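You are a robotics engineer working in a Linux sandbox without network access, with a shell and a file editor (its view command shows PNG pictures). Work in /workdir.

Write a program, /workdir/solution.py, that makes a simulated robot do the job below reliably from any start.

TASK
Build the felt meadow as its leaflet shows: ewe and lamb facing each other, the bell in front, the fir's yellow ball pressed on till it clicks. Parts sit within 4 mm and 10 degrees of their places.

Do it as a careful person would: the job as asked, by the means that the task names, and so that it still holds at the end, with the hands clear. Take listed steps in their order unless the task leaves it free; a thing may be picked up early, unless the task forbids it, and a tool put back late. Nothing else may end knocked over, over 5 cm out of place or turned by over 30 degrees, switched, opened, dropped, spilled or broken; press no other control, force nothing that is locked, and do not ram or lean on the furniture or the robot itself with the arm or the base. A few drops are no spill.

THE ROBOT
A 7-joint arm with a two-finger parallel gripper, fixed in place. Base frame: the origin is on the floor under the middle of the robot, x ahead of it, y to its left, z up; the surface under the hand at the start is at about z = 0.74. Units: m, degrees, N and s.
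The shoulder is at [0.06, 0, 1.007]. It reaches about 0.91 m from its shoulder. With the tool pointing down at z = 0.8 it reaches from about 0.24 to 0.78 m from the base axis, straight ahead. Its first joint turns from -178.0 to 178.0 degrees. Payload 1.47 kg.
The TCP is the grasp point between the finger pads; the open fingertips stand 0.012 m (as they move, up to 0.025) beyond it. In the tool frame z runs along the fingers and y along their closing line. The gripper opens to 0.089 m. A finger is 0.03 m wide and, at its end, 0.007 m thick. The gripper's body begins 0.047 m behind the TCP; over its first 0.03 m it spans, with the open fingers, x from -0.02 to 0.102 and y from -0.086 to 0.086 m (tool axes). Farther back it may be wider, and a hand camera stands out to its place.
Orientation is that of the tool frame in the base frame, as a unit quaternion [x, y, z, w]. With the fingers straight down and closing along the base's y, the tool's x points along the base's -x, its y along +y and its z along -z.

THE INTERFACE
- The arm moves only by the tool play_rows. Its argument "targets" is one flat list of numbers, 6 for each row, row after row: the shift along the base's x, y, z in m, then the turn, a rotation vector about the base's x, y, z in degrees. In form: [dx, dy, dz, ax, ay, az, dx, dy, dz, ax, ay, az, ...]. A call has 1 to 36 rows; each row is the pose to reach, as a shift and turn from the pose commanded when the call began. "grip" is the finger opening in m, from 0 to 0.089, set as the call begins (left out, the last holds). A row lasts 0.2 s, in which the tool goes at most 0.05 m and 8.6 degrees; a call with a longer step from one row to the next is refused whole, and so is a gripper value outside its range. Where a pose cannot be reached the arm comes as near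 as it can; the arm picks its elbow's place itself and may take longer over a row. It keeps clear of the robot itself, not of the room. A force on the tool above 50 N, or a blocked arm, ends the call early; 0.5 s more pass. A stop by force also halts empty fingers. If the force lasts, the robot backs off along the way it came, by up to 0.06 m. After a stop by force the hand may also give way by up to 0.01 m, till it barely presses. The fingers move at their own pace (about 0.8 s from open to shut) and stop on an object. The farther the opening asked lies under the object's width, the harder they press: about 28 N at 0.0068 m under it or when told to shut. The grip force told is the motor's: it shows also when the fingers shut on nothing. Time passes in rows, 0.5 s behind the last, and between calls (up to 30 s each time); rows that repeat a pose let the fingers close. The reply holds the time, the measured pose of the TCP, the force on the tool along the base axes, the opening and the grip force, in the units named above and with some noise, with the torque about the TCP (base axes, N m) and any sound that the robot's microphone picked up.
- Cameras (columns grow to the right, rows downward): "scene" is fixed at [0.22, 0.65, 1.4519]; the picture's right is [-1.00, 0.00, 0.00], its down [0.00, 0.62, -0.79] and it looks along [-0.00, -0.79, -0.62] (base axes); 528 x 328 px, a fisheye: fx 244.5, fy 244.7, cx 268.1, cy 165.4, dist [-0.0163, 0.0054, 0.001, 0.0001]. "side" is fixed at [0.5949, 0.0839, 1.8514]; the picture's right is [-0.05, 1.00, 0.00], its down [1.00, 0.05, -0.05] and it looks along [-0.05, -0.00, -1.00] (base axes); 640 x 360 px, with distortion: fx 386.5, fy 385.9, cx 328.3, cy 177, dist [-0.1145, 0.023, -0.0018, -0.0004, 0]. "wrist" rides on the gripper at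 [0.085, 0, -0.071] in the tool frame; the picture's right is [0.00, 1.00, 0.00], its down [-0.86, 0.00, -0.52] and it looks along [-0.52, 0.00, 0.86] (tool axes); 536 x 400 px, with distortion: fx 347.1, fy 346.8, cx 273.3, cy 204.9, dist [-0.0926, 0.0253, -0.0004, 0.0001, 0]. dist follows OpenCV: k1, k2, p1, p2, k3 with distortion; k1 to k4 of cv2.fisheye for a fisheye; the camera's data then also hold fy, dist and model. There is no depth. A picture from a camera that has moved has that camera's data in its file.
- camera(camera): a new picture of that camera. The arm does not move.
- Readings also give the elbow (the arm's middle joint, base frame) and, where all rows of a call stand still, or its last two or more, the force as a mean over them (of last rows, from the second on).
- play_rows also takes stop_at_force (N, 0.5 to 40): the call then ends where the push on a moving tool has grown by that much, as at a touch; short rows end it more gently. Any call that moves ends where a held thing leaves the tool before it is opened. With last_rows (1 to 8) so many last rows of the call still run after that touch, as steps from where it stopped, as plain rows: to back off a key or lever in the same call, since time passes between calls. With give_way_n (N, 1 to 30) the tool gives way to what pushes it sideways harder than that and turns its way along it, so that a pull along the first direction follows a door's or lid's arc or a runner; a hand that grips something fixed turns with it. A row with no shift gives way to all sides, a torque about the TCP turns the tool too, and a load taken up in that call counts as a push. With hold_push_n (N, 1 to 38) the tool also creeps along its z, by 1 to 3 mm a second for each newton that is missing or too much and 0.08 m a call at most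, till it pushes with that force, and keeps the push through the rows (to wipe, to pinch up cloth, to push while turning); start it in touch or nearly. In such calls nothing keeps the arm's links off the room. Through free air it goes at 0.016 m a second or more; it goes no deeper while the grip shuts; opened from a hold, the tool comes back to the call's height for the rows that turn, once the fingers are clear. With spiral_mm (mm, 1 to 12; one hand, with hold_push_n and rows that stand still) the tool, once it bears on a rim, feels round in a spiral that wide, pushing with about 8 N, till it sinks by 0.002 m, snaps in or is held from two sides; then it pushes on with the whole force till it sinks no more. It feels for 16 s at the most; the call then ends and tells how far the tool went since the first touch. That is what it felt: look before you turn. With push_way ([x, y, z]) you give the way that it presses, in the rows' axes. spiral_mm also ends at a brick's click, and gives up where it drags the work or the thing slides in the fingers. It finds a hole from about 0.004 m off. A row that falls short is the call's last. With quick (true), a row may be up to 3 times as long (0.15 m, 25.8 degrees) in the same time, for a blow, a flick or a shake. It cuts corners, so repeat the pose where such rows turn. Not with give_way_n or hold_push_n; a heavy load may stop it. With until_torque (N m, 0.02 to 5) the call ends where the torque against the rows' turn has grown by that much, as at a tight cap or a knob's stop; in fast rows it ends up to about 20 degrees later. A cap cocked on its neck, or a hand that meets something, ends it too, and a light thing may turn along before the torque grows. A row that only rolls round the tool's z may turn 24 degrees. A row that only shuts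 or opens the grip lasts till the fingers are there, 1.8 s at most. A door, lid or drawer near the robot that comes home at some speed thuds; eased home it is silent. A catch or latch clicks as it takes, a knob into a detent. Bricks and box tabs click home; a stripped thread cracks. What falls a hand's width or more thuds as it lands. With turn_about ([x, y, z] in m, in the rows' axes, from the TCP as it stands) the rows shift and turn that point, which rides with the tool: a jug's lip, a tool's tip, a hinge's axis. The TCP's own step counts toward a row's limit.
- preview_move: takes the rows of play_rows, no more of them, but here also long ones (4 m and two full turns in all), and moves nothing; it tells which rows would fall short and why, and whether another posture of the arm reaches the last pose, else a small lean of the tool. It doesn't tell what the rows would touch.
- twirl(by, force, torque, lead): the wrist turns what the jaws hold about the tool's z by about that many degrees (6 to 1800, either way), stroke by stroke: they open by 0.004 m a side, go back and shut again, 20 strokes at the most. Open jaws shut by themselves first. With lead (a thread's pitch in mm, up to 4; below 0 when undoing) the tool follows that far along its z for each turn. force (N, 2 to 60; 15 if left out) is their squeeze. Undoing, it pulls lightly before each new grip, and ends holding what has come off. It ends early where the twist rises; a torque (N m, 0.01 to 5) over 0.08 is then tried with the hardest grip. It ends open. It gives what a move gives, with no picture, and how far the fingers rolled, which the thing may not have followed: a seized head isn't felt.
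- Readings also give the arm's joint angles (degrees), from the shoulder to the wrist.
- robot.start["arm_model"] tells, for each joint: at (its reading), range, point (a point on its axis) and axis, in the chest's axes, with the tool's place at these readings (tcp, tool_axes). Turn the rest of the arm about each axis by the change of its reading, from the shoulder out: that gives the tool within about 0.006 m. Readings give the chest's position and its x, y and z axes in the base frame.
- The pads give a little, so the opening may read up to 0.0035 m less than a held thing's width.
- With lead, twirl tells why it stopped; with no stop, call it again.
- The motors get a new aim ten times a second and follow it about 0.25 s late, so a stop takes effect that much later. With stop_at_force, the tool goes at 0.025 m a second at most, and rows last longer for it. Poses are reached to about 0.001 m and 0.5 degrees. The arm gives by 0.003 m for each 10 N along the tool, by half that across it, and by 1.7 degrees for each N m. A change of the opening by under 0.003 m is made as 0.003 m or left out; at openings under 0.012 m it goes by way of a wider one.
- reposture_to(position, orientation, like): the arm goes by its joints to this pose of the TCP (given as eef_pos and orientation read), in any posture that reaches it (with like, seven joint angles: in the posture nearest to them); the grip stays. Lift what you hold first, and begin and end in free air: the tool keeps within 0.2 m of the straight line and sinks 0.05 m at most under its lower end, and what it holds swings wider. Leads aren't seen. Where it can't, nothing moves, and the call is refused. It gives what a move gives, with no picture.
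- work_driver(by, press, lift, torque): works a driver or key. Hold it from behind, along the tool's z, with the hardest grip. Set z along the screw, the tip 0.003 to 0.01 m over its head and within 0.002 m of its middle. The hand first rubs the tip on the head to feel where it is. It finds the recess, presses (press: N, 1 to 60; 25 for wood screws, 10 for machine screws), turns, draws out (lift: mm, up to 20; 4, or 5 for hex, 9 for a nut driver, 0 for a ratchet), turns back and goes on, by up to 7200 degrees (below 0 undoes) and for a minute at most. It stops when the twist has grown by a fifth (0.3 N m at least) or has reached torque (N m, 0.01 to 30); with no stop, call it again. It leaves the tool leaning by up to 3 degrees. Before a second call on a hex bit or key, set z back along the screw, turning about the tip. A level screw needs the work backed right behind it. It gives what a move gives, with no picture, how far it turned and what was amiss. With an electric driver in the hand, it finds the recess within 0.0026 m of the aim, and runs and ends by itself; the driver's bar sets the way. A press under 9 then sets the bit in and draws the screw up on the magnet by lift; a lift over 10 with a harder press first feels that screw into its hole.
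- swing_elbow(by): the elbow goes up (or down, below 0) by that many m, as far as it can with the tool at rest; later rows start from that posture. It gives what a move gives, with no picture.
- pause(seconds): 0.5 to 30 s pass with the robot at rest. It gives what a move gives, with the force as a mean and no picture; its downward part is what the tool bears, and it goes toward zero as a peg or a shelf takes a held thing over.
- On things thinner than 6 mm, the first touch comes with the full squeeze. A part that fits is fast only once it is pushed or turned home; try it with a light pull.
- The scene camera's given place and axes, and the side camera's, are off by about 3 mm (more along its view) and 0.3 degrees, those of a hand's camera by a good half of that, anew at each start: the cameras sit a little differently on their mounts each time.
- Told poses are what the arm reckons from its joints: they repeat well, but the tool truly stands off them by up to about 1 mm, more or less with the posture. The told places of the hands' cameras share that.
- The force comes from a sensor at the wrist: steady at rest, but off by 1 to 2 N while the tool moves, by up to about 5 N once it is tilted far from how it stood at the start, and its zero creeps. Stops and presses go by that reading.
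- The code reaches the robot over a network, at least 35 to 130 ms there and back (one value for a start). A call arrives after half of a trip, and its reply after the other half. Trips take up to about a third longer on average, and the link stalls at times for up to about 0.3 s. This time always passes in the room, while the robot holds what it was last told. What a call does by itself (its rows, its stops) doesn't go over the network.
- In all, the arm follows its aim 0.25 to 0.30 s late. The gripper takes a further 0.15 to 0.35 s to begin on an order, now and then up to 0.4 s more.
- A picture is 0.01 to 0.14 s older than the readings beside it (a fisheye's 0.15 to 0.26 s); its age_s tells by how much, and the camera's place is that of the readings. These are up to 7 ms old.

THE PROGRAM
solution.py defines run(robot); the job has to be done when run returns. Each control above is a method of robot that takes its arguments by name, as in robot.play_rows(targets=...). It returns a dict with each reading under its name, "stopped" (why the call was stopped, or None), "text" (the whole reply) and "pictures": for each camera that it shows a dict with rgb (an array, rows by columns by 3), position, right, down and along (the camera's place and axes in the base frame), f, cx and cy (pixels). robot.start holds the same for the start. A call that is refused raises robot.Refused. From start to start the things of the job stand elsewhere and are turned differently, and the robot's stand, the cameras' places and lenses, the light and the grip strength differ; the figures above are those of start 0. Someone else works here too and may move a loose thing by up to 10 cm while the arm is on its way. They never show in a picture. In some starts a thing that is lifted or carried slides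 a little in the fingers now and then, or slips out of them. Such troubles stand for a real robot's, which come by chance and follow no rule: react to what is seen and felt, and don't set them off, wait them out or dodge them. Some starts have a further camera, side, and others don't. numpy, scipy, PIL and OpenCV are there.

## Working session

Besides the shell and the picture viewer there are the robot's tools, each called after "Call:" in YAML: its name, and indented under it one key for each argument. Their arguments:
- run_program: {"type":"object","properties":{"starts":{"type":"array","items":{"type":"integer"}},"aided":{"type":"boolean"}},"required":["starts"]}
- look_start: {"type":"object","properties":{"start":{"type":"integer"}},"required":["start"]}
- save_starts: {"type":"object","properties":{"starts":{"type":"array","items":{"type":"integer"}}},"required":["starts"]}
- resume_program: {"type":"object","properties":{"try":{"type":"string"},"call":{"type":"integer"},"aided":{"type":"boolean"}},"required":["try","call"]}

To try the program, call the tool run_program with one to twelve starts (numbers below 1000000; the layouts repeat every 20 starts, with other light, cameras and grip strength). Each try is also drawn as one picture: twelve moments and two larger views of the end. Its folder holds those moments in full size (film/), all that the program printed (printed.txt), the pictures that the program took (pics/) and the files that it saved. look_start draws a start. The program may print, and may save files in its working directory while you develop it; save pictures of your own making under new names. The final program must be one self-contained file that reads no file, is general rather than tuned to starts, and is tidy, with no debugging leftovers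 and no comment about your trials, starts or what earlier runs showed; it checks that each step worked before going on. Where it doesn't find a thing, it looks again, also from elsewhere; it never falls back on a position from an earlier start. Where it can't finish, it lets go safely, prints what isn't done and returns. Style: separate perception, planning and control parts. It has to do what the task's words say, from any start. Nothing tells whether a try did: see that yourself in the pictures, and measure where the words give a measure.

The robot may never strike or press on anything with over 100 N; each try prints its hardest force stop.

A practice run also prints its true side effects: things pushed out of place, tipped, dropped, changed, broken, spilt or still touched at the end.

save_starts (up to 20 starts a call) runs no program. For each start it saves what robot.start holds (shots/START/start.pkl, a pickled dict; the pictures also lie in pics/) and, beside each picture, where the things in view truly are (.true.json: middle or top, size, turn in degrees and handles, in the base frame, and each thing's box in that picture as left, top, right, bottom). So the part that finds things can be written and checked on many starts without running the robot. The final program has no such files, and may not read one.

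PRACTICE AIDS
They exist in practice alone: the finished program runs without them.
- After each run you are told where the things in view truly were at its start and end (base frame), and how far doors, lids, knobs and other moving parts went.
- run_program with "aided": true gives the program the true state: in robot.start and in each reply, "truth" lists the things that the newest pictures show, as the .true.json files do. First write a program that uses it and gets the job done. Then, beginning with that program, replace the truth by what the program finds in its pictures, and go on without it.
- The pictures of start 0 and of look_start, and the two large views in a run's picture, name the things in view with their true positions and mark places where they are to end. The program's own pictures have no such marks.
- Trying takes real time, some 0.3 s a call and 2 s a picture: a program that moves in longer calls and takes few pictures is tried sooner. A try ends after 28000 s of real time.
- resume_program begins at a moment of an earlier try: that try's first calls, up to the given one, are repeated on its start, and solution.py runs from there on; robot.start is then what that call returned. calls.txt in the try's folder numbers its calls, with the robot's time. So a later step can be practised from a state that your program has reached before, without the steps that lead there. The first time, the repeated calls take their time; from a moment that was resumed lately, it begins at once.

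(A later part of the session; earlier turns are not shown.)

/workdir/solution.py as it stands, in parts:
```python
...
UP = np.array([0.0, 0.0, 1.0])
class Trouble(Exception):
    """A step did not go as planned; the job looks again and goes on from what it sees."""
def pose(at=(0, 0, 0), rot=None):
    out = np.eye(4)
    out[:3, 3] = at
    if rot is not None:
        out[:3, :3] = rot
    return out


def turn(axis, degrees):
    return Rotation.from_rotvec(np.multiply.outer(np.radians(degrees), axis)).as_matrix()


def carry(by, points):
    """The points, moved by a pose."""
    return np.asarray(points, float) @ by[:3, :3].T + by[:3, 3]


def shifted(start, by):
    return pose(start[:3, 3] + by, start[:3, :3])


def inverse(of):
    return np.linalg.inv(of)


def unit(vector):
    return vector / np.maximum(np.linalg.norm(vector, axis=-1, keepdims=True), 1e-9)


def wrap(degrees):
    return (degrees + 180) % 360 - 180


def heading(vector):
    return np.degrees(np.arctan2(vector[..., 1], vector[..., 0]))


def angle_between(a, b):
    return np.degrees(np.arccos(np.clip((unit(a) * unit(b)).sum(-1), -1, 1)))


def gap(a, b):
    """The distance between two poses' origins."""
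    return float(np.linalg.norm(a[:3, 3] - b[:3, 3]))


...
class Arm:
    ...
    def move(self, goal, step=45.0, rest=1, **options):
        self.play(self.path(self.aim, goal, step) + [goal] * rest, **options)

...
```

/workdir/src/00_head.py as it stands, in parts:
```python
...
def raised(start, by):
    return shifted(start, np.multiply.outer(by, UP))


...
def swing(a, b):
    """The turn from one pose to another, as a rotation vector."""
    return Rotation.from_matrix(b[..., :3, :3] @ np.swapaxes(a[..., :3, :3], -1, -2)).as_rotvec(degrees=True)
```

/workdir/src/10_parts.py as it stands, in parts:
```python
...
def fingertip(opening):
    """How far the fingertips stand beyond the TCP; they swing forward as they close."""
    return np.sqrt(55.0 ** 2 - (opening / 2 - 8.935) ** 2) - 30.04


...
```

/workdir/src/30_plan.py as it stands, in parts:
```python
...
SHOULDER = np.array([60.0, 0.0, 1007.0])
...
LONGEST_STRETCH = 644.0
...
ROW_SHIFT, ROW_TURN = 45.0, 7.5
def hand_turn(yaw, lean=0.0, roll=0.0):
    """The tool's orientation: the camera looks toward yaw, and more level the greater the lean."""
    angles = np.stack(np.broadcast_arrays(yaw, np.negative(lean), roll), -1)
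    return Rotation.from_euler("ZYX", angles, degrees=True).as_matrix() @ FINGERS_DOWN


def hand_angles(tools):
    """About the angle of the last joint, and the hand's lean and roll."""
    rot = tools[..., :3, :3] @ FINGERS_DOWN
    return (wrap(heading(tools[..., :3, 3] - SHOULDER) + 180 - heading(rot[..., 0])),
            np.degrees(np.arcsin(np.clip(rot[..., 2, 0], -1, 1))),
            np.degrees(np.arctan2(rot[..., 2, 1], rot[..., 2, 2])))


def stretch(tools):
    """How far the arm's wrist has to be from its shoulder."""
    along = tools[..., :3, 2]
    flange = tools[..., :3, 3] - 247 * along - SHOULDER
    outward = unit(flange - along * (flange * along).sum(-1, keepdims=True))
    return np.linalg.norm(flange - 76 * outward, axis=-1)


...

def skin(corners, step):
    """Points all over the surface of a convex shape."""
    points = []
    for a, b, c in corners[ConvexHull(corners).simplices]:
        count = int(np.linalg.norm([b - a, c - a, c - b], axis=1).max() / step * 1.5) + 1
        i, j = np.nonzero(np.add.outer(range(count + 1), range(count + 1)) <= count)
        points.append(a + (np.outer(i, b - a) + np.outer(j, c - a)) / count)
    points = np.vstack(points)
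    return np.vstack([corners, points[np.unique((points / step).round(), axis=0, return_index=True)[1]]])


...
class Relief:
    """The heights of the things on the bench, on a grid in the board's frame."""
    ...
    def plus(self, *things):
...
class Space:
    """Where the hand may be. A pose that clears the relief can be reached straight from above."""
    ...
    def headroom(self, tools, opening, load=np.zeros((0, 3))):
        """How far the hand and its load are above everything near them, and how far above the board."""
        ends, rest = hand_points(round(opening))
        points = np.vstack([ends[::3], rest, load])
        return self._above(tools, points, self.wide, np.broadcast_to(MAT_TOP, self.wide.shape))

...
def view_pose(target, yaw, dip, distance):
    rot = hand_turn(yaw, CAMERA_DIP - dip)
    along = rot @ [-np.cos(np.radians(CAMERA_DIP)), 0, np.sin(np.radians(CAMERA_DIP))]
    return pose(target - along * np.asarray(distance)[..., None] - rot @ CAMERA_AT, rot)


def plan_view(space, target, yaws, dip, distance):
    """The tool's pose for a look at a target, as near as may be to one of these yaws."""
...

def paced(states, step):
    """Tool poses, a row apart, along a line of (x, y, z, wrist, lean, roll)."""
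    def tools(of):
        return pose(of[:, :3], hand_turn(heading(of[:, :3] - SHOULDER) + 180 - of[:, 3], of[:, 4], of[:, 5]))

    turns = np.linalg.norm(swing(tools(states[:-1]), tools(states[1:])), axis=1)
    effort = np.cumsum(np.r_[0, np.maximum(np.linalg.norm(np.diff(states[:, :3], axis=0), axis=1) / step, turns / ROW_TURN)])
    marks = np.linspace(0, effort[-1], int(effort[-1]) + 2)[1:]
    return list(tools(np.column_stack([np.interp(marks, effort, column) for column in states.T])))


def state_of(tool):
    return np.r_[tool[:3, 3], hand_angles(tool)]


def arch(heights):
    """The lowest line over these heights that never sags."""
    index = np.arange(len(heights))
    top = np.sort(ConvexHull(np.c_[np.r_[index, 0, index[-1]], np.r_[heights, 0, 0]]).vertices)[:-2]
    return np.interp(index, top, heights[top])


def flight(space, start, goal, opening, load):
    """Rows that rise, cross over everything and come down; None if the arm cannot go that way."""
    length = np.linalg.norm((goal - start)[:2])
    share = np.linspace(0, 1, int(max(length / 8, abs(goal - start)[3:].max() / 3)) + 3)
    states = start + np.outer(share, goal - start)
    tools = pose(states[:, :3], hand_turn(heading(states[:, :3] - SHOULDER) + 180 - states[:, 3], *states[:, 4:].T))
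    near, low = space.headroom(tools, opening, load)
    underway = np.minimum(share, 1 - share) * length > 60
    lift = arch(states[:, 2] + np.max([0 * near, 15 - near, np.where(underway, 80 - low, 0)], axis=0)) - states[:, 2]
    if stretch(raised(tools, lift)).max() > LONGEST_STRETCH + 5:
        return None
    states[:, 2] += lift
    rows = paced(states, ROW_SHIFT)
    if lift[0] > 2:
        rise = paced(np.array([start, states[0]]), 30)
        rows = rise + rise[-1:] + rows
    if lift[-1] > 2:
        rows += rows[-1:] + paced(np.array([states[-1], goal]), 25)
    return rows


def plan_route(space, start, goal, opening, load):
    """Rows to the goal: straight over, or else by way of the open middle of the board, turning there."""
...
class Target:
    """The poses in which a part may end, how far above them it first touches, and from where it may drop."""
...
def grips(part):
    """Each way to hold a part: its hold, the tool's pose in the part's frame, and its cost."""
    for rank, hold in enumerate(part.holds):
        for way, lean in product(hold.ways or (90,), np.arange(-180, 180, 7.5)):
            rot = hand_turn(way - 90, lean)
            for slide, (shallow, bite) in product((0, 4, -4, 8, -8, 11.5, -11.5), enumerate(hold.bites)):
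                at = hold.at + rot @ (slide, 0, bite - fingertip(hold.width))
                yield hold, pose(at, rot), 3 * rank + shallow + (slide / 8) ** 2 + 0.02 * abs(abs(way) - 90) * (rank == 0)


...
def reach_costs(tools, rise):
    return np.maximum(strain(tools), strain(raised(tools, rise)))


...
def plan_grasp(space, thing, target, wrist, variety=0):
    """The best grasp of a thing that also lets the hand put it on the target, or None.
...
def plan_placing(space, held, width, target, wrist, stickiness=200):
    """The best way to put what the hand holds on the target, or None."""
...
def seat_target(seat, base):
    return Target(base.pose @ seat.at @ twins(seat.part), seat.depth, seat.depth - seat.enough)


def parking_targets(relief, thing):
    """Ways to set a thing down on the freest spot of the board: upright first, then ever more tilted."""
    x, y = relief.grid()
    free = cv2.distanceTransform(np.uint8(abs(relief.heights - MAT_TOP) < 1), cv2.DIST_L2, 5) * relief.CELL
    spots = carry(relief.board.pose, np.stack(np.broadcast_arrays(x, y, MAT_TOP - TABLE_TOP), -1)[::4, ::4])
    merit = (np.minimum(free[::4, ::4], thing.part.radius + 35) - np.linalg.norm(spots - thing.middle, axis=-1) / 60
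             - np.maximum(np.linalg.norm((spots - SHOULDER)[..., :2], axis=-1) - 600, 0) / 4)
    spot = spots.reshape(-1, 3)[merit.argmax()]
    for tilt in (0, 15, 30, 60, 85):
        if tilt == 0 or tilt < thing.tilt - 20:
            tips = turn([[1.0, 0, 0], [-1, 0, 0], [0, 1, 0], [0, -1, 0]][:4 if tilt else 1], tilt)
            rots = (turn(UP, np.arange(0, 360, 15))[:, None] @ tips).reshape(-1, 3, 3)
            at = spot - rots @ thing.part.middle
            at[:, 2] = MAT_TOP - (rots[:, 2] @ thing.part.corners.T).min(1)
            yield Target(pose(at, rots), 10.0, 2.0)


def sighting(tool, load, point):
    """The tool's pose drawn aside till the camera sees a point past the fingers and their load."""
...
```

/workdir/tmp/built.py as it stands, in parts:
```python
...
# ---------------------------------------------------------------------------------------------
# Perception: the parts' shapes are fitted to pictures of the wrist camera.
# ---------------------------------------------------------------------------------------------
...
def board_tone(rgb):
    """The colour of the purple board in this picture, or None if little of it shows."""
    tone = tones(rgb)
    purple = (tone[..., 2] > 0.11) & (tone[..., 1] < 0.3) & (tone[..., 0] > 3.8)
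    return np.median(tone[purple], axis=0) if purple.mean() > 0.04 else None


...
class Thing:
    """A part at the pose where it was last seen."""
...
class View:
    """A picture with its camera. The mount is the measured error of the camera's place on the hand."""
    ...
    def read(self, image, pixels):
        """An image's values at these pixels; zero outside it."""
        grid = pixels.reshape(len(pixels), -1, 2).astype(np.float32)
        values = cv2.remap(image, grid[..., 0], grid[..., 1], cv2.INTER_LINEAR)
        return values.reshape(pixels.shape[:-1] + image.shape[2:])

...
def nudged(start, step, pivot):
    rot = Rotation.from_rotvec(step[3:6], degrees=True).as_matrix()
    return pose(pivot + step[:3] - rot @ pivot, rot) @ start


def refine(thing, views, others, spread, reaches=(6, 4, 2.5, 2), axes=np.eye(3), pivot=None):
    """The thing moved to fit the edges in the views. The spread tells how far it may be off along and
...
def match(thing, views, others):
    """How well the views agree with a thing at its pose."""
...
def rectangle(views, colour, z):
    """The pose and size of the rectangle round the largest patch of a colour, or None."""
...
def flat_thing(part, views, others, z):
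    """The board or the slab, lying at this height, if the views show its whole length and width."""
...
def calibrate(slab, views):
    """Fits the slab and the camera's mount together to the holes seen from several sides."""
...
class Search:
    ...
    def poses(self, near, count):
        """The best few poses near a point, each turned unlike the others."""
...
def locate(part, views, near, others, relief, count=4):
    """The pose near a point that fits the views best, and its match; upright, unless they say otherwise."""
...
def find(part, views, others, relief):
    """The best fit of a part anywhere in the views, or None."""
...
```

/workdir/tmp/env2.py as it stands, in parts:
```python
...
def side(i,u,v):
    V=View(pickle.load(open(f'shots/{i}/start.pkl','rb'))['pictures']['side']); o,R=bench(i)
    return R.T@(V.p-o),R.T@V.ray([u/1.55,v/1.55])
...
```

```bash
cd /workdir; python - <<'E'
s=open('src/30_plan.py').read()
s=s.replace("3 * rank + shallow + (slide / 8) ** 2","5 * rank + shallow + (slide / 8) ** 2")
s=s.replace("yield Target(pose(at, rots), 10.0, 2.0)","yield Target(pose(at, rots), 6.0, 6.0)")
s=s.replace('''def skin(corners, step):''','''def within_reach(tool):
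    """The pose, drawn in toward the robot as far as the arm needs."""
    inward = unit((SHOULDER - tool[:3, 3]) * (1, 1, 0))
    tools = shifted(tool, np.outer(np.arange(0, 150, 3), inward))
    return tools[(stretch(tools) < LONGEST_STRETCH).argmax()]


def skin(corners, step):''')
open('src/30_plan.py','w').write(s)
E
cat > src/25_scene.py <<'E'
class Scene:
    """What is known of the bench: the board, the slab and the small parts, loose or in their seats."""

    def __init__(self):
        self.tone, self.mount = None, np.eye(4)
        self.board = self.slab = self.ground = None
        self.things, self.seated = [], {}

    def lay_out(self, board, slab=None):
        self.board, self.slab = board, slab
        self.ground = Relief(board).plus(*self.others(*self.things))

    def others(self, *but):
        return [thing for thing in [self.board, self.slab] + self.things if thing and thing not in but]

    def relief(self, without=None):
        return self.ground.plus(*(thing for thing in self.things if thing is not without))

    def loose(self, part):
        return [thing for thing in self.things if thing.part is part and thing not in self.seated.values()]

    def base(self, seat):
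        return next((thing for other, thing in self.seated.items() if other.part is seat.base), self.slab)

    def forget(self, thing):
        self.things.remove(thing)
        self.seated = {seat: other for seat, other in self.seated.items() if other is not thing}

    def on_stand(self, thing):
        return thing.tilt < 8 and any(gap(thing.pose, self.board.pose @ at) < 4 for at in STANDS.get(thing.part, []))

    def fit_on_stand(self, thing, views):
        """The fit of a part that stands in a hole or on a pin, where it can only lean or turn a little."""
        spread = (0.6, 0.6, 0.3, 1.2, 1.2, 0.01) if thing.part.round else (2, 2, 0.3, 0.5, 0.5, 15)
        fitted = refine(thing, views, self.others(thing), spread, (5, 3, 2, 2), pivot=np.zeros(3))
        return fitted, match(fitted, views, self.others(thing))

    def take_stock(self, views):
        """Notes every part that these views show on a stand or lying about."""
        self.things = list(self.seated.values())
        for part, stands in STANDS.items():
            for at in stands:
                thing, rating = self.fit_on_stand(Thing(part, self.board.pose @ at), views)
                if rating.good:
                    self.things.append(thing)
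        for part in sorted({seat.part for seat in SEATS}, key=lambda part: -part.areas.sum()):
            self.spot(part, views)

    def spot(self, part, views):
        """Looks for a missing part in the views."""
        if sum(thing.part is part for thing in self.things) < sum(seat.part is part for seat in SEATS):
            found = find(part, views, self.others(), self.ground)
            if found:
                self.things.append(found[0])

    def update(self, thing, views):
        """Fits a loose thing anew to close views; tells whether the last of them still shows it there."""
        others = self.others(thing)
        if self.on_stand(thing):
            fitted = self.fit_on_stand(thing, views)[0]
        else:
            fitted = locate(thing.part, views, thing.middle, others, self.ground)[0]
        if all(match(fitted, [view], others).good for view in views):
            thing.pose = fitted.pose
            return True
        self.forget(thing)
        self.spot(thing.part, views[-1:])
        return False

    def fit_base(self, seat, view, held):
        """The fit of what a part is about to go on, exact at the seat; None if it is not where it was."""
        base = self.base(seat)
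        others = self.others(base) + [held]
        pivot, spread = seat.at[:3, 3], (1.5, 1.5, 0.4, 0.7, 0.7, 2)
        if base.part is SLAB:
            spread = (1.0, 1.0, 0.1, 0.01, 0.01, 0.2)
        elif base.part is TRUNK:
            pivot, spread = np.zeros(3), (0.4, 0.4, 0.3, 2, 2, 0.01)
        fitted = refine(base, [view], others, spread, (8, 5, 3, 2, 2), pivot=pivot)
        return fitted if match(fitted, [view], others).edge > 0.35 else None

    def fit_held(self, held, hold, view, tool):
        """The fit of what the hand holds, which may have slid down or swung between the pads."""
        def fit(start, spread):
            fitted = refine(Thing(held.part, start), [view], [], spread, (6, 4, 3, 2), tool[:3, :3], np.array(hold.at))
            return fitted, match(fitted, [view], [])

        best = fit(held.pose, (0.8, 0.6, 1.5, 0.5, 1.2, 0.01 if held.part.round else 2))
        if best[1].score < 0.6:
            pivot = carry(held.pose, hold.at)
            starts = [nudged(held.pose, np.r_[-UP * drop, tool[:3, 1] * pitch], pivot)
                      for drop, pitch in product((0, 5, 10, 16), (0, -12, 12, -28, 28))]
            other = max((fit(start, (2, 0.6, 3, 0.5, 6, 2)) for start in starts), key=lambda pair: pair[1].score)
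            best = other if other[1].score > best[1].score + 0.12 else best
        return best

    def fit_seated(self, seat, views):
        """The fit of a part at its seat, its match, and how far it stands off sideways, upward and in angle."""
        goal, known = self.base(seat).pose @ seat.at, self.seated.get(seat)
        others = self.others(known)
        spread = (0.8, 0.8, 2.5, 1.5, 1.5, 0.01 if seat.part.round else 3)
        fits = [refine(Thing(seat.part, raised(goal, lift)), views, others, spread, pivot=np.array(seat.mouth))
                for lift in (0, seat.depth - seat.enough, min(seat.depth, 12))]
        thing, rating = max(((fit, match(fit, views, others)) for fit in fits),
                            key=lambda pair: pair[1].score - 0.01 * gap(pair[0].pose, goal))
        shift = thing.middle - carry(goal, seat.part.middle)
        angle = angle_between(thing.pose[:3, 2], goal[:3, 2]) if seat.part.round else np.linalg.norm(swing(goal, thing.pose))
        return thing, rating, (np.hypot(*shift[:2]), shift[2], angle)


E
cat > src/40_arm.py <<'E'
# ---------------------------------------------------------------------------------------------
# Control: the arm's moves and what it feels.
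# ---------------------------------------------------------------------------------------------

class Dropped(Trouble):
    """What the hand held has slipped out."""


class Arm:
    def __init__(self, robot):
        self.robot = robot
        self._read(robot.start)
        self.aim = self.pose        # the pose that the arm was last told to hold

    def _read(self, reply):
        self.pose = pose(1000 * np.array(reply["eef_pos"]), Rotation.from_quat(reply["orientation"]).as_matrix())
        self.force = np.array(reply.get("mean force", reply["force"]))
        self.opening, self.squeeze = 1000 * reply["grip_width"], reply["gripper_force"]
        self.last_joint = reply["joint angles"][6]
        self.clicked = any(word in reply.get("text", "").partition("heard")[2] for word in ("snap", "click"))

    @property
    def state(self):
        """The aim as (x, y, z, wrist, lean, roll), with the wrist's angle on the side where the joint is."""
        state = state_of(self.aim)
        state[3] = self.last_joint + wrap(state[3] - self.last_joint)
        return state

    def play(self, poses, opening=None, **options):
        """Goes through the poses, one a row; tells whether a touch that was asked for ended the move."""
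        if opening is not None:
            options["grip"] = float(opening) / 1000
        for first in range(0, len(poses), 36):
            rows, start = np.array(poses[first:first + 36]), self.aim
            shifts = (rows[:, :3, 3] - start[:3, 3]) / 1000
            try:
                reply = self.robot.play_rows(targets=np.c_[shifts, swing(start, rows)].ravel().tolist(), **options)
            except self.robot.Refused as refusal:
                raise Trouble(f"a move was refused: {refusal}") from None
            self._read(reply)
            self.aim, stopped = rows[-1], reply["stopped"]
            if stopped and "as much as was asked" in stopped:
                way = unit(shifts[-1])
                self.aim = pose(start[:3, 3] + way * (way @ (self.pose[:3, 3] - start[:3, 3])), self.pose[:3, :3])
                return True
            if stopped:
                self.aim = self.pose
                raise (Dropped if "left the tool" in stopped else Trouble)(stopped)
        return False

    def _off(self, goal):
        """How far the hand is from a pose; a degree counts as 1.5 mm."""
        return max(gap(self.pose, goal), 1.5 * np.linalg.norm(swing(self.pose, goal)))

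    def travel(self, rows, opening=None):
        """Goes through free air and checks that it arrived."""
        self.play(rows + rows[-1:], opening)
        if self._off(rows[-1]) > 1.5:
            self.aim = self.pose
        if self._off(rows[-1]) > 6:
            raise Trouble("the arm falls short")

    def line(self, goal, step):
        return paced(np.array([self.state, state_of(goal)]), step)

    def slide(self, by, step=15):
        """Shifts the hand in a straight line, or as near to it as the arm reaches."""
        self.travel(self.line(within_reach(shifted(self.aim, by)), step))

    def feel(self, goal, force, step=5):
        """Goes toward a pose in a straight line; tells whether it touched something on the way."""
        return self.play(self.line(goal, step) + [goal], stop_at_force=force)

    def settle(self, goal):
        """Makes up for what is missing of a pose that the hand has all but reached."""
        for _ in range(3):
            if self._off(goal) > 0.65:
                self.aim = self.pose
                self.play([goal, goal])

    def grip(self, opening):
        self.play([self.aim], opening)

    def picture(self):
        return self.robot.camera(camera="wrist")["pictures"]["wrist"]


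E
cat > src/50_job.py <<'E'
# ---------------------------------------------------------------------------------------------
# The job: survey the bench, then put each part in its seat in the leaflet's order.
# ---------------------------------------------------------------------------------------------

TRIES = 9                       # for each seat
HOPS = [(0, 0, 0)] + [(radius * np.cos(angle), radius * np.sin(angle), 0) for radius, count in ((1.1, 5), (2.2, 9))
                      for angle in np.linspace(0, 2 * np.pi, count, endpoint=False)]


class Job:
    def __init__(self, robot):
        self.arm, self.scene = Arm(robot), Scene()
        self.held = self.hold = None        # the part in the hand, posed in the tool frame, and how it is held
        self.last_seen = None               # where the part that is being worked on last was
        self.clicked = False

    # Moving and looking

    def go(self, goal, opening=None, without=None):
        """Takes the hand and its load to a pose; the fingers move only once they are clear."""
        arm, space = self.arm, Space(self.scene.relief(without))
        load = np.zeros((0, 3)) if self.held is None else carry(self.held.pose, self.held.part.corners)
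        width = max(arm.opening, opening or 0)
        if opening is not None and abs(opening - arm.opening) > 3:
            lack = 8 - min(space.headroom(arm.aim[None], size)[0][0] for size in (arm.opening, opening))
            if lack > 0:
                arm.slide(UP * min(lack, 160), 30)
        arm.travel(plan_route(space, arm.state, goal, width, load), opening)

    def look(self):
        return View(self.arm.picture(), self.arm.pose, self.arm.opening, self.scene.tone, self.scene.mount)

    def look_at(self, target, yaws, dip, distance):
        self.go(plan_view(Space(self.scene.relief()), target, np.array(yaws), dip, distance), WIDEST)
        return self.look()

    @property
    def ahead(self):
        """The yaw with which the camera looks across the board toward the robot's side."""
        return heading(-self.scene.board.pose[:3, 1])

    # The survey

    def find_board(self):
        """Looks down from high up, in a fan round the robot, till the whole board has been seen."""
        arm, scene, views = self.arm, self.scene, []
        arm.slide(UP * max(1100 - arm.aim[2, 3], 1), ROW_SHIFT)
        for bearing in (20, 50, -10, 80, -40, 110, -70):
            target = SHOULDER * (1, 1, 0) + turn(UP, bearing) @ (490, 0, MAT_TOP)
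            arm.travel(arm.line(view_pose(target, bearing + 180, 92, 570), ROW_SHIFT), WIDEST)
            picture = arm.picture()
            scene.tone = board_tone(picture["rgb"]) if scene.tone is None else scene.tone
            if scene.tone is not None:
                views.append(View(picture, arm.pose, arm.opening, scene.tone, scene.mount))
                found = rectangle(views, "mat", MAT_TOP)
                if found and abs(np.array(found[1]) - np.ptp(BOARD.corners, axis=0)[:2]).max() < 20:
                    facing = 180 * (carry(inverse(found[0]), SHOULDER)[1] > 0)
                    return scene.lay_out(Thing(BOARD, found[0] @ pose((0, 0, TABLE_TOP - MAT_TOP), turn(UP, facing))))
        raise Trouble("the board is not to be seen")

    def scan(self, aside=0, height=380):
        """Pictures of the whole board from above."""
        spots = [carry(self.scene.board.pose, (x, -10, MAT_TOP - TABLE_TOP)) for x in (-340, -170, 0, 170, 320)]
        spots.sort(key=lambda spot: np.linalg.norm(spot - max(spots[::4], key=lambda end: gap(pose(end), self.arm.pose))))
        return [self.look_at(spot, [self.ahead + aside], 90, height) for spot in reversed(spots)]

    def round_the_slab(self):
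        """Pictures of the slab from three sides."""
        middle = raised(self.scene.slab.pose, SLAB_HEIGHT)[:3, 3]
        sides = sorted([(-75, 70), (0, 82), (75, 70)], key=lambda side: -side[0] * np.sign(self.arm.state[3]) * -1)
        return [self.look_at(middle, [self.ahead + aside], dip, 300) for aside, dip in sides]

    def survey(self):
        """Finds the board, the slab, what is built so far and the parts that lie about."""
        scene = self.scene
        if scene.board is None:
            self.find_board()
        for aside in (0, 40, -40):
            views = self.scan(aside)
            board, slab = flat_thing(BOARD, views, [], TABLE_TOP), flat_thing(SLAB, views, [], MAT_TOP)
            if board and slab:
                break
        else:
            raise Trouble("the slab is not to be seen")
        if scene.slab:
            for thing in scene.seated.values():
                thing.pose = slab.pose @ inverse(scene.slab.pose) @ thing.pose
        scene.lay_out(board, slab)
        close = self.round_the_slab()
        if not scene.seated:
            slab, scene.mount = calibrate(slab, close + views)
        scene.lay_out(refine(board, views, [], (3, 3, 0.1, 0.01, 0.01, 1), (3, 2)),
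                      refine(slab, close, scene.things, (2, 2, 0.1, 0.01, 0.01, 1), (3, 2)))
        scene.take_stock(views + close)

    def search(self, part):
        """A loose part of this kind; if none is known, looks where it last was and then everywhere."""
        scene = self.scene
        if not scene.loose(part) and self.last_seen is not None:
            spot = np.r_[self.last_seen[:2], MAT_TOP]
            toward = heading(SHOULDER - spot)
            scene.spot(part, [self.look_at(spot, [toward + aside], 78, 290) for aside in (-50, 50)])
        for aside, height in ((0, 330), (60, 300), (-60, 300)):
            if not scene.loose(part):
                scene.spot(part, self.scan(aside, height))
        if not scene.loose(part):
            raise Trouble(f"the {part.name} is not to be seen")
        return scene.loose(part)[0]

    # Taking a part

    def choose(self, thing, seat, variety):
        """A grasp and its target: the seat, or first a free spot for a part that lies tipped or hemmed in."""
        space = Space(self.scene.relief(thing))
        direct, parking = [seat_target(seat, self.scene.base(seat))], list(parking_targets(space.relief, thing))
        slender = thing.part in (BLACK_LEG, BROWN_LEG, TRUNK)
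        targets = direct + parking if slender or thing.tilt < 8 else parking[:1] + direct * (thing.tilt < 35) + parking[1:]
        for target in targets:
            grasp = plan_grasp(space, thing, target, self.arm.state[3], variety)
            if grasp:
                return grasp, None if target in direct else target
        return None, None

    def approach(self, thing, seat, variety):
        """Measures a thing from the side and from right above; gives its grasp and a parking target, if any."""
        scene, views = self.scene, []
        grasp, parking = self.choose(thing, seat, variety)
        yaw = heading(-grasp.tool[:3, 0] if grasp else SHOULDER - thing.middle)
        for side_look in ([] if scene.on_stand(thing) and grasp else [True]) + [False]:
            if side_look:
                views.append(self.look_at(thing.middle, [yaw + 70, yaw - 70], 62, 170))
            elif grasp is None:
                views.append(self.look_at(thing.middle, [yaw], 75, 170))
            else:
                top = carry(thing.pose, thing.part.corners)[:, 2].max()
                self.go(within_reach(raised(grasp.tool, max(top + 45 - grasp.tool[2, 3], 45))), grasp.opening)
                views.append(self.look())
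            self.last_seen = thing.middle
            if not scene.update(thing, views):
                raise Trouble(f"the {thing.part.name} is not where it was")
            grasp, parking = self.choose(thing, seat, variety)
        if grasp is None:
            raise Trouble(f"there is no way to grip the {thing.part.name}")
        return grasp, parking

    def take(self, thing, grasp):
        arm, hold = self.arm, grasp.hold
        top = carry(thing.pose, thing.part.corners)[:, 2].max()
        self.go(within_reach(raised(grasp.tool, max(top + 32 - grasp.tool[2, 3], 25))), grasp.opening)
        blocked = arm.feel(raised(grasp.tool, 25), 4) or arm.feel(raised(grasp.tool, 3), 4)
        if not blocked:
            arm.settle(raised(grasp.tool, 3))
            if arm.feel(grasp.tool, 3, 1.5):
                arm.slide(UP * 0.7)
        if blocked:
            raise Trouble(f"the fingers met something at the {thing.part.name}")
        arm.grip(hold.width - hold.squeeze if hold.squeeze else 0)
        if abs(arm.opening - hold.width + 1.5) > 4.5 or arm.squeeze < 1.5:
            arm.grip(grasp.opening)
            raise Trouble(f"the grip on the {thing.part.name} is not as planned")
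        held = inverse(arm.pose) @ grasp.tool @ grasp.held
        held[1, 3] -= carry(held, hold.at)[1]
        self.scene.forget(thing)
        self.held, self.hold = Thing(thing.part, held), hold
        arm.slide(UP * 18, 6)

    # Putting it down

    def placing(self, target, stickiness):
        space = Space(self.scene.relief())
        return plan_placing(space, self.held.pose, self.hold.width, target, self.arm.state[3], stickiness)

    def release(self, opening, away):
        part, tool = self.held.part, self.arm.pose
        self.arm.grip(opening)
        thing, self.held = Thing(part, tool @ self.held.pose), None
        self.last_seen = thing.middle
        self.scene.things.append(thing)
        self.arm.slide(away)
        return thing

    def park(self, targets):
        """Sets down what the hand holds on a free spot."""
        arm = self.arm
        placing = next(filter(None, (self.placing(target, 200) for target in targets)), None)
        if placing is None:
            raise Trouble(f"there is no way to set the {self.held.part.name} down")
        tool = raised(placing.goal @ inverse(self.held.pose), placing.short)
        self.go(raised(tool, 20))
        arm.feel(raised(tool, 0 if placing.short else -3), 3, 2.5)
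        self.release(placing.opening, -25 * tool[:3, 2])

    def sight(self, seat):
        """Hovers over a seat and measures both it and the part in the hand; gives the seat's base as seen."""
        arm, scene, held = self.arm, self.scene, self.held
        base = scene.base(seat)
        placing = self.placing(seat_target(seat, base), 200)
        if placing is None:
            raise Trouble(f"the {held.part.name} does not reach its seat as it is held")
        mouth = carry(base.pose @ seat.at, np.add(seat.mouth, UP * seat.depth))
        hover = raised(placing.goal @ inverse(held.pose), seat.depth + 35)
        self.go(within_reach(sighting(hover, carry(held.pose, held.part.corners), mouth)))
        view = self.look()
        fitted, rating = scene.fit_held(Thing(held.part, arm.pose @ held.pose), self.hold, view, arm.pose)
        if rating.fill < 0.3:
            raise Trouble(f"the {held.part.name} is not in the hand as planned")
        held.pose = inverse(arm.pose) @ fitted.pose
        return scene.fit_base(seat, view, fitted)

    def insert(self, seat, base, placing):
        """Lowers the part into its seat, trying all round where it sits on the rim; tells whether it went in."""
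        arm, axis = self.arm, base.pose[:3, 2]
        entry = shifted(placing.goal @ inverse(self.held.pose), axis * seat.depth)
        travel = seat.depth - placing.short
        arm.feel(within_reach(shifted(entry, axis * 15)), 4)
        if not arm.feel(shifted(entry, axis * 4), 4):
            arm.settle(shifted(entry, axis * 4))
        for hop in HOPS:
            start = shifted(entry, hop)
            if any(hop):
                lifted = shifted(arm.aim, axis * max(2.5 + sunk, 2.5))
                arm.play(arm.line(lifted, 4) + [lifted] + 2 * [shifted(start, axis * max(2.5, 2.5 - sunk))])
            for force in (3, 6):
                touched = arm.feel(shifted(start, -axis * (travel + (0 if placing.short else 2))), force, 2)
                sunk = (entry[:3, 3] - arm.pose[:3, 3]) @ axis
                if not touched or sunk > travel - 1.5:
                    return True
            if sunk > seat.enough:
                return True
        arm.slide(axis * (15 + max(sunk, 0)))
        return False

    def put(self, seat):
        for _ in range(3):
            base = self.sight(seat)
            if base is None:
                raise Trouble(f"the {seat.base.name} is not where it was")
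            if base.part is not SLAB:
                self.scene.base(seat).pose = base.pose
            placing = self.placing(seat_target(seat, base), 10)
            if placing and self.insert(seat, base, placing):
                self.scene.seated[seat] = self.release(placing.opening, UP * 20)
                return
        raise Trouble(f"the {seat.part.name} does not go in")

    def look_down_at(self, thing):
        """A picture of what the hand has just let go, from right above it."""
        top = carry(thing.pose, thing.part.corners)[:, 2].max()
        self.arm.slide(UP * max(top + 50 - self.arm.aim[2, 3], 15), 30)
        return self.look()

    def press(self, seat, most):
        """Presses a part down with the shut fingertips, till it clicks or the force is this much."""
        arm, thing = self.arm, self.scene.seated[seat]
        axis = self.scene.base(seat).pose[:3, 2]
        top = carry(thing.pose, np.add(seat.mouth, UP * thing.part.height))
        rots = np.array([hand_turn(heading(SHOULDER - top) + aside, lean) for aside, lean in product((0, -40, 40), range(0, -21, -4))])
        tools = pose(top - rots[..., 2] * fingertip(0), rots)
        tool = tools[reach_costs(tools, 10).argmin()]
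        self.go(within_reach(raised(tool, 25)), 0)
        arm.feel(raised(tool, 4), 4)
        arm.settle(raised(tool, 4))
        idle, clicked = arm.force, False
        arm.feel(shifted(tool, -axis * 14), 3, 1.5)
        for _ in range(30):
            clicked |= arm.clicked
            if clicked or (arm.force - idle) @ axis > most:
                break
            aside = np.cross(axis, np.cross(tool[:3, 3] - arm.pose[:3, 3], axis))
            arm.play(2 * [shifted(arm.aim, 0.7 * aside - 1.6 * axis)])
        arm.play([shifted(arm.aim, axis * rise) for rise in (8, 16, 24)])
        arm.aim = arm.pose
        return clicked

    def confirm(self, seat):
        """Checks that a part sits in its seat, and presses it home if it has to be."""
        scene, thing = self.scene, self.scene.seated[seat]
        for _ in range(3):
            fitted, rating, (aside, high, angle) = scene.fit_seated(seat, [self.look_down_at(thing)])
            if not rating.good or aside > 3.3 or angle > 8:
                break
            thing.pose = fitted.pose
            if seat.part is BALL and not self.clicked:
                self.clicked = self.press(seat, 42)
            elif high > 2.8 and seat.part not in TIERS:
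                self.press(seat, 8)
            elif high <= 2.8:
                return
            if self.arm.opening < 20:
                self.arm.grip(40)
        scene.forget(thing)
        raise Trouble(f"the {seat.part.name} does not sit in its place")

    # The whole

    def step(self, seat, variety):
        thing = self.search(seat.part)
        grasp, parking = self.approach(thing, seat, variety)
        self.take(thing, grasp)
        if parking:
            self.park([parking])
        else:
            self.put(seat)
            self.confirm(seat)

    def free_the_hand(self, trouble):
        """After a trouble: backs off, and sets down what the hand still holds."""
        for _ in range(3):
            try:
                if self.held and (isinstance(trouble, Dropped) or self.arm.opening < 3):
                    self.held, self.last_seen = None, self.arm.pose[:3, 3]
                self.arm.slide(UP * 25)
                if self.held:
                    thing = Thing(self.held.part, self.arm.pose @ self.held.pose @ pose(rot=turn([1.0, 0, 0], 180)))
                    self.park(parking_targets(self.scene.relief(), thing))
                return
            except Trouble as another:
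                trouble = another

    def build(self):
        self.survey()
        for seat in SEATS:
            failures = 0
            for _ in range(TRIES):
                if seat not in self.scene.seated:
                    try:
                        self.step(seat, failures)
                    except Trouble as trouble:
                        print(f"Trouble with the {seat.part.name}: {trouble}")
                        failures += 1
                        self.free_the_hand(trouble)
            if seat not in self.scene.seated:
                return
            self.last_seen = None


def run(robot):
    job = Job(robot)
    try:
        job.build()
    except Trouble as trouble:
        print(f"Stopped: {trouble}")
    missing = [seat.part.name for seat in SEATS if seat not in job.scene.seated]
    print("Not done: " + ", ".join(missing) if missing else "The meadow is built.")
E
cat > dev/trace.py <<'E'


# ---- development tracing (not part of the final program)
import sys, pickle, time, traceback, zlib
np.set_printoptions(precision=1, suppress=True, linewidth=200)
_T = dict(n=0, t=0.0, calls=0, truth={}, job=None, cpu=time.process_time())
def _log(*a): print(f"[{_T['t']:.0f}s c{_T['calls']}]", *a, flush=True)
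def _truth(r):
    t = r.get('truth')
    if t: _T['truth'] = t if isinstance(t, list) else t.get('things', [])
_read0 = Arm._read
def _read(self, reply):
    _read0(self, reply); _T['t'] = reply['time']; _T['reply'] = {k: v for k, v in reply.items() if k not in ('pictures', 'truth')}
    if 'heard' in reply.get('text', ''): _log('   HEARD', reply['text'].partition('heard')[2][:60].split('\n')[0])
Arm._read = _read
_play0 = Arm.play
def _play(self, poses, *a, **k):
    _T['calls'] += (len(poses) + 35) // 36
    return _play0(self, poses, *a, **k)
Arm.play = _play
def _picture(self):
    r = self.robot.camera(camera='wrist'); _T['calls'] += 1; _T['n'] += 1; _truth(r); j = _T['job']; sc = j.scene
    p = dict(r['pictures']['wrist']); p['jpg'] = cv2.imencode('.png', p.pop('rgb'))[1]
    pickle.dump(dict(picture=p, state=_T['reply'], truth=_T['truth'], tone=sc.tone, mount=sc.mount, where=[f.name for f in traceback.extract_stack()[-5:-1]],
                     things=[(t.part.name, t.pose) for t in sc.others()], seated={SEATS.index(s): sc.others().index(t) for s, t in sc.seated.items()},
                     held=j.held and (j.held.part.name, j.held.pose, j.held.part.holds.index(j.hold))), open(f"v{_T['n']:03d}.pkl", 'wb'))
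    return r['pictures']['wrist']
Arm.picture = _picture
def _wrap(cls, name, show):
    f = getattr(cls, name)
    def g(self, *a, **k):
        pre = [x.pose.copy() if isinstance(x, Thing) else None for x in a]
        out = f(self, *a, **k); s = show(self, a, out, pre)
        if s: _log(s)
        return out
    setattr(cls, name, g)
_m = lambda m: f"m{m.seen:.2f}/{m.fill:.2f}/{m.edge:.2f}"
def _d(a, b, part, R=np.eye(3), at=None):
    at = part.middle if at is None else at
    return f"d{(carry(b, at) - carry(a, at)) @ R} r{swing(a, b) @ R}"
_wrap(Scene, 'take_stock', lambda s, a, o, p: 'stock ' + '; '.join(f"{t.part.name[:7]} {carry(inverse(s.board.pose), t.middle)[:2].round().astype(int)} t{t.tilt:.0f}" for t in s.things if not s.on_stand(t)) + f" | on stands {sum(s.on_stand(t) for t in s.things)} mount {s.mount[:3,3]}")
_wrap(Scene, 'update', lambda s, a, o, p: f"  v{_T['n']} update {a[0].part.name} {o} " + (f"d{a[0].middle - carry(p[0], a[0].part.middle)} tilt{a[0].tilt:.0f} " + ' '.join(_m(match(a[0], [v], s.others(a[0]))) for v in a[1]) if o else ''))
_wrap(Scene, 'fit_held', lambda s, a, o, p: f"  v{_T['n']} held {_d(p[0], o[0].pose, a[0].part, a[3][:3,:3], a[1].at)} {_m(o[1])}")
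_wrap(Scene, 'fit_base', lambda s, a, o, p: f"  v{_T['n']} base " + ('NONE' if o is None else f"{_d(s.base(a[0]).pose, o.pose, o.part, at=np.add(a[0].at[:3,3], UP*a[0].depth))} {_m(match(o, [a[1]], s.others(s.base(a[0])) + [a[2]]))}"))
_wrap(Scene, 'fit_seated', lambda s, a, o, p: f"  v{_T['n']} seated {a[0].part.name} {np.array(o[2])} {_m(o[1])}")
_wrap(Job, 'take', lambda s, a, o, p: f"TAKE {a[0].part.name} h{a[0].part.holds.index(a[1].hold)} at{carry(a[1].held, a[1].hold.at)} ang{np.array(hand_angles(a[1].tool))} w{s.arm.opening:.1f} gf{s.arm.squeeze}")
_wrap(Job, 'park', lambda s, a, o, p: "PARKED")
_wrap(Job, 'press', lambda s, a, o, p: f"  pressed {o}")
_feel0 = Arm.feel
def _feel(self, goal, force, step=5):
    o = _feel0(self, goal, force, step)
    if o: _T.setdefault('touch', []).append(round(float(self.pose[2, 3] - goal[2, 3]), 1))
    return o
Arm.feel = _feel
_ins0 = Job.insert
def _ins(self, seat, base, placing):
    _T['touch'] = []; o = _ins0(self, seat, base, placing)
    _log(f"  insert {o} short{placing.short:.1f} touches(above end){_T['touch']} ang{np.array(hand_angles(self.arm.pose))} F{self.arm.force}"); return o
Job.insert = _ins
_init0 = Job.__init__
def _init(self, robot): _T['job'] = self; _init0(self, robot)
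Job.__init__ = _init
_run0 = run
def run(robot):
    out = sys.stdout; sys.stdout = open('log.txt', 'w'); _truth(robot.start)
    try: _run0(robot)
    except Exception: traceback.print_exc(file=sys.stdout)
    _log('END cpu', round(time.process_time() - _T['cpu'])); sys.stdout.flush(); sys.stdout = out
    print(''.join(l for l in open('log.txt') if l.startswith(('Trouble', 'Stopped', 'Not done', 'The meadow')) or 'Error' in l or 'END' in l)[-900:])
E
cat > mk.sh <<'E'
#!/bin/bash
cd /workdir; if [ "$1" = final ]; then cat src/*.py > solution.py; else cat src/*.py dev/trace.py > solution.py; fi; python -c "exec(open('solution.py').read())" && wc -l solution.py
E
chmod +x mk.sh; ./mk.sh
```

```text
1782 solution.py
```

Call:
run_program:
  starts: [9,3]
  aided: true

```text
start 9: the program ran to its end; ended at 1 s after 2 calls; force stops 0; side effects: none; picture: runs/018_start9/film.png
truly, at the start (base frame, m): meadow slab middle [0.429, -0.088, 0.761], turned 89.0 degrees; black leg middle [0.32, 0.081, 0.779], turned -90.0 degrees; black leg middle [0.32, 0.037, 0.779], turned -90.0 degrees; black leg middle [0.32, -0.007, 0.779], turned -90.0 degrees; black leg middle [0.32, -0.051, 0.779], turned -90.0 degrees; ewe body middle [0.543, 0.236, 0.785], turned -103.0 degrees; ewe head middle [0.453, 0.216, 0.763], turned -102.0 degrees; bell collar middle [0.456, 0.14, 0.76], turned -80.0 degrees; tail pompom middle [0.56, 0.101, 0.757], turned -142.0 degrees; brown leg middle [0.32, -0.109, 0.774], turned -90.0 degrees; brown leg middle [0.32, -0.153, 0.774], turned -90.0 degrees; brown leg middle [0.32, -0.197, 0.774], turned -90.0 degrees; lamb body middle [0.276, -0.363, 0.775], turned -48.0 degrees; lamb head middle [0.371, 0.274,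 0.761], turned 118.0 degrees; fir trunk middle [0.39, -0.31, 0.816], turned -90.0 degrees; largest fir tier middle [0.465, -0.39, 0.759], turned -90.0 degrees
truly, at the end (base frame, m): meadow slab middle [0.429, -0.088, 0.761], turned 89.0 degrees; black leg middle [0.32, 0.081, 0.779], turned -90.0 degrees; black leg middle [0.32, 0.037, 0.779], turned -90.0 degrees; black leg middle [0.32, -0.007, 0.779], turned -90.0 degrees; black leg middle [0.32, -0.051, 0.779], turned -90.0 degrees; ewe body middle [0.543, 0.236, 0.785], turned -103.0 degrees; ewe head middle [0.453, 0.216, 0.763], turned -102.0 degrees; bell collar middle [0.456, 0.14, 0.76], turned -80.0 degrees; tail pompom middle [0.56, 0.101, 0.757], turned -142.0 degrees; brown leg middle [0.32, -0.109, 0.774], turned -90.0 degrees; brown leg middle [0.32, -0.153, 0.774], turned -90.0 degrees; brown leg middle [0.32, -0.197, 0.774], turned -90.0 degrees; lamb body middle [0.276, -0.363, 0.775], turned -48.0 degrees; lamb head middle [0.371, 0.274, 0.761], turned 118.0 degrees; fir trunk middle [0.39, -0.31, 0.816], turned -90.0 degrees; largest fir tier middle [0.465, -0.39, 0.759], turned -90.0 degrees
Stopped: a move was refused: row 1 steps farther than a row can; nothing moved
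Not done: black leg, black leg, black leg, black leg, brown leg, brown leg, brown leg, brown leg, ewe's body, lamb's body, tail pompom, collar, ewe's head, lamb's head, trunk, largest tier, large tier, small tier, smallest tier, yellow ball
[1s c2] END cpu 0

start 3: the program ran to its end; ended at 10 s after 5 calls; force stops 0; side effects: none; picture: runs/018_start3/film.png
truly, at the start (base frame, m): meadow slab middle [0.456, 0.318, 0.761], turned 140.0 degrees; black leg middle [0.204, 0.319, 0.779], turned -45.0 degrees; black leg middle [0.235, 0.288, 0.779], turned -45.0 degrees; black leg middle [0.266, 0.257, 0.779], turned -45.0 degrees; black leg middle [0.298, 0.226, 0.779], turned -45.0 degrees; ewe body middle [0.257, 0.604, 0.785], turned 141.0 degrees; ewe head middle [0.12, 0.538, 0.759], turned -104.0 degrees; bell collar middle [0.258, 0.457, 0.76], turned -35.0 degrees; tail pompom middle [0.208, 0.45, 0.757], turned 158.0 degrees; brown leg middle [0.339, 0.185, 0.774], turned -45.0 degrees; brown leg middle [0.37, 0.154, 0.774], turned -45.0 degrees; brown leg middle [0.401, 0.122, 0.774], turned -45.0 degrees; brown leg middle [0.432, 0.091, 0.774], turned -45.0 degrees; lamb body middle [0.53, -0.041, 0.775], turned 160.0 degrees; lamb head middle [0.081, 0.45, 0.761], turned -42.0 degrees; fir trunk middle [0.53, 0.092, 0.816], turned -45.0 degrees
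truly, at the end (base frame, m): meadow slab middle [0.456, 0.318, 0.761], turned 140.0 degrees; black leg middle [0.204, 0.319, 0.779], turned -45.0 degrees; black leg middle [0.235, 0.288, 0.779], turned -45.0 degrees; black leg middle [0.266, 0.257, 0.779], turned -45.0 degrees; black leg middle [0.298, 0.226, 0.779], turned -45.0 degrees; ewe body middle [0.257, 0.604, 0.785], turned 141.0 degrees; ewe head middle [0.12, 0.538, 0.759], turned -104.0 degrees; bell collar middle [0.258, 0.457, 0.76], turned -35.0 degrees; tail pompom middle [0.208, 0.45, 0.757], turned 158.0 degrees; brown leg middle [0.339, 0.185, 0.774], turned -45.0 degrees; brown leg middle [0.37, 0.154, 0.774], turned -45.0 degrees; brown leg middle [0.401, 0.122, 0.774], turned -45.0 degrees; lamb body middle [0.53, -0.041, 0.775], turned 160.0 degrees; lamb head middle [0.081, 0.45, 0.761], turned -42.0 degrees; fir trunk middle [0.53, 0.092, 0.816], turned -45.0 degrees; largest fir tier middle [0.64, 0.089, 0.759], turned -45.0 degrees
ValueError: max() iterable argument is empty
[10s c5] END cpu 0
```

```bash
cd /workdir; cat runs/018_start3/log.txt | tail -20; wc -l src/*
```

```text
Traceback (most recent call last):
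  File "solution.py", line 1779, in run
    try: _run0(robot)
         ~~~~~^^^^^^^
  File "solution.py", line 1709, in run
    job.build()
    ~~~~~~~~~^^
  File "solution.py", line 1690, in build
    self.survey()
    ~~~~~~~~~~~^^
  File "solution.py", line 1448, in survey
    views = self.scan(aside)
  File "solution.py", line 1433, in scan
    spots.sort(key=lambda spot: np.linalg.norm(spot - max(spots[::4], key=lambda end: gap(pose(end), self.arm.pose))))
    ~~~~~~~~~~^^^^^^^^^^^^^^^^^^^^^^^^^^^^^^^^^^^^^^^^^^^^^^^^^^^^^^^^^^^^^^^^^^^^^^^^^^^^^^^^^^^^^^^^^^^^^^^^^^^^^^^^
  File "solution.py", line 1433, in <lambda>
    spots.sort(key=lambda spot: np.linalg.norm(spot - max(spots[::4], key=lambda end: gap(pose(end), self.arm.pose))))
                                                      ~~~^^^^^^^^^^^^^^^^^^^^^^^^^^^^^^^^^^^^^^^^^^^^^^^^^^^^^^^^^^^
ValueError: max() iterable argument is empty
[10s c5] END cpu 0
   76 src/00_head.py
  278 src/10_parts.py
  465 src/20_vision.py
  110 src/25_scene.py
  353 src/30_plan.py
   87 src/40_arm.py
  344 src/50_job.py
 1713 total
```

```bash
cd /workdir; python - <<'E'
s=open('src/50_job.py').read()
s=s.replace('''        spots.sort(key=lambda spot: np.linalg.norm(spot - max(spots[::4], key=lambda end: gap(pose(end), self.arm.pose))))
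        return [self.look_at(spot, [self.ahead + aside], 90, height) for spot in reversed(spots)]
''','''        if gap(pose(spots[-1]), self.arm.pose) < gap(pose(spots[0]), self.arm.pose):
            spots.reverse()
        return [self.look_at(spot, [self.ahead + aside], 90, height) for spot in spots]
''')
s=s.replace('''        sides = sorted([(-75, 70), (0, 82), (75, 70)], key=lambda side: -side[0] * np.sign(self.arm.state[3]) * -1)
        return [self.look_at(middle, [self.ahead + aside], dip, 300) for aside, dip in sides]
''','''        return [self.look_at(middle, [self.ahead + aside], dip, 300) for aside, dip in ((-75, 70), (0, 82), (75, 70))]
''')
open('src/50_job.py','w').write(s)
s=open('src/30_plan.py').read()
old=s[s.index("def paced(states, step):"):s.index("def arch(heights):")]
new='''def state_of(tool):
    """A pose as (x, y, z, wrist, lean, roll); paths run straight in these."""
    return np.r_[tool[:3, 3], hand_angles(tool)]


def tools_at(states):
    yaws = heading(states[:, :3] - SHOULDER) + 180 - states[:, 3]
    return pose(states[:, :3], hand_turn(yaws, states[:, 4], states[:, 5]))


def paced(states, step):
    """Tool poses, a row apart, along a line of states that lie close together."""
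    turns = np.linalg.norm(swing(tools_at(states[:-1]), tools_at(states[1:])), axis=1)
    shifts = np.linalg.norm(np.diff(states[:, :3], axis=0), axis=1)
    effort = np.cumsum(np.r_[0, np.maximum(shifts / step, turns / ROW_TURN)])
    marks = np.linspace(0, effort[-1], int(effort[-1]) + 2)[1:]
    return list(tools_at(np.column_stack([np.interp(marks, effort, column) for column in states.T])))


def straight(start, goal, step):
    return paced(np.linspace(start, goal, 30), step)


'''
s=s.replace(old,new)
s=s.replace("    tools = pose(states[:, :3], hand_turn(heading(states[:, :3] - SHOULDER) + 180 - states[:, 3], *states[:, 4:].T))\n","    tools = tools_at(states)\n")
s=s.replace("paced(np.array([start, states[0]]), 30)","straight(start, states[0], 30)").replace("paced(np.array([states[-1], goal]), 25)","straight(states[-1], goal, 25)")
open('src/30_plan.py','w').write(s)
s=open('src/40_arm.py').read()
s=s.replace("paced(np.array([self.state, state_of(goal)]), step)","straight(self.state, state_of(goal), step)")
open('src/40_arm.py','w').write(s)
E
./mk.sh
```

```text
1790 solution.py
```

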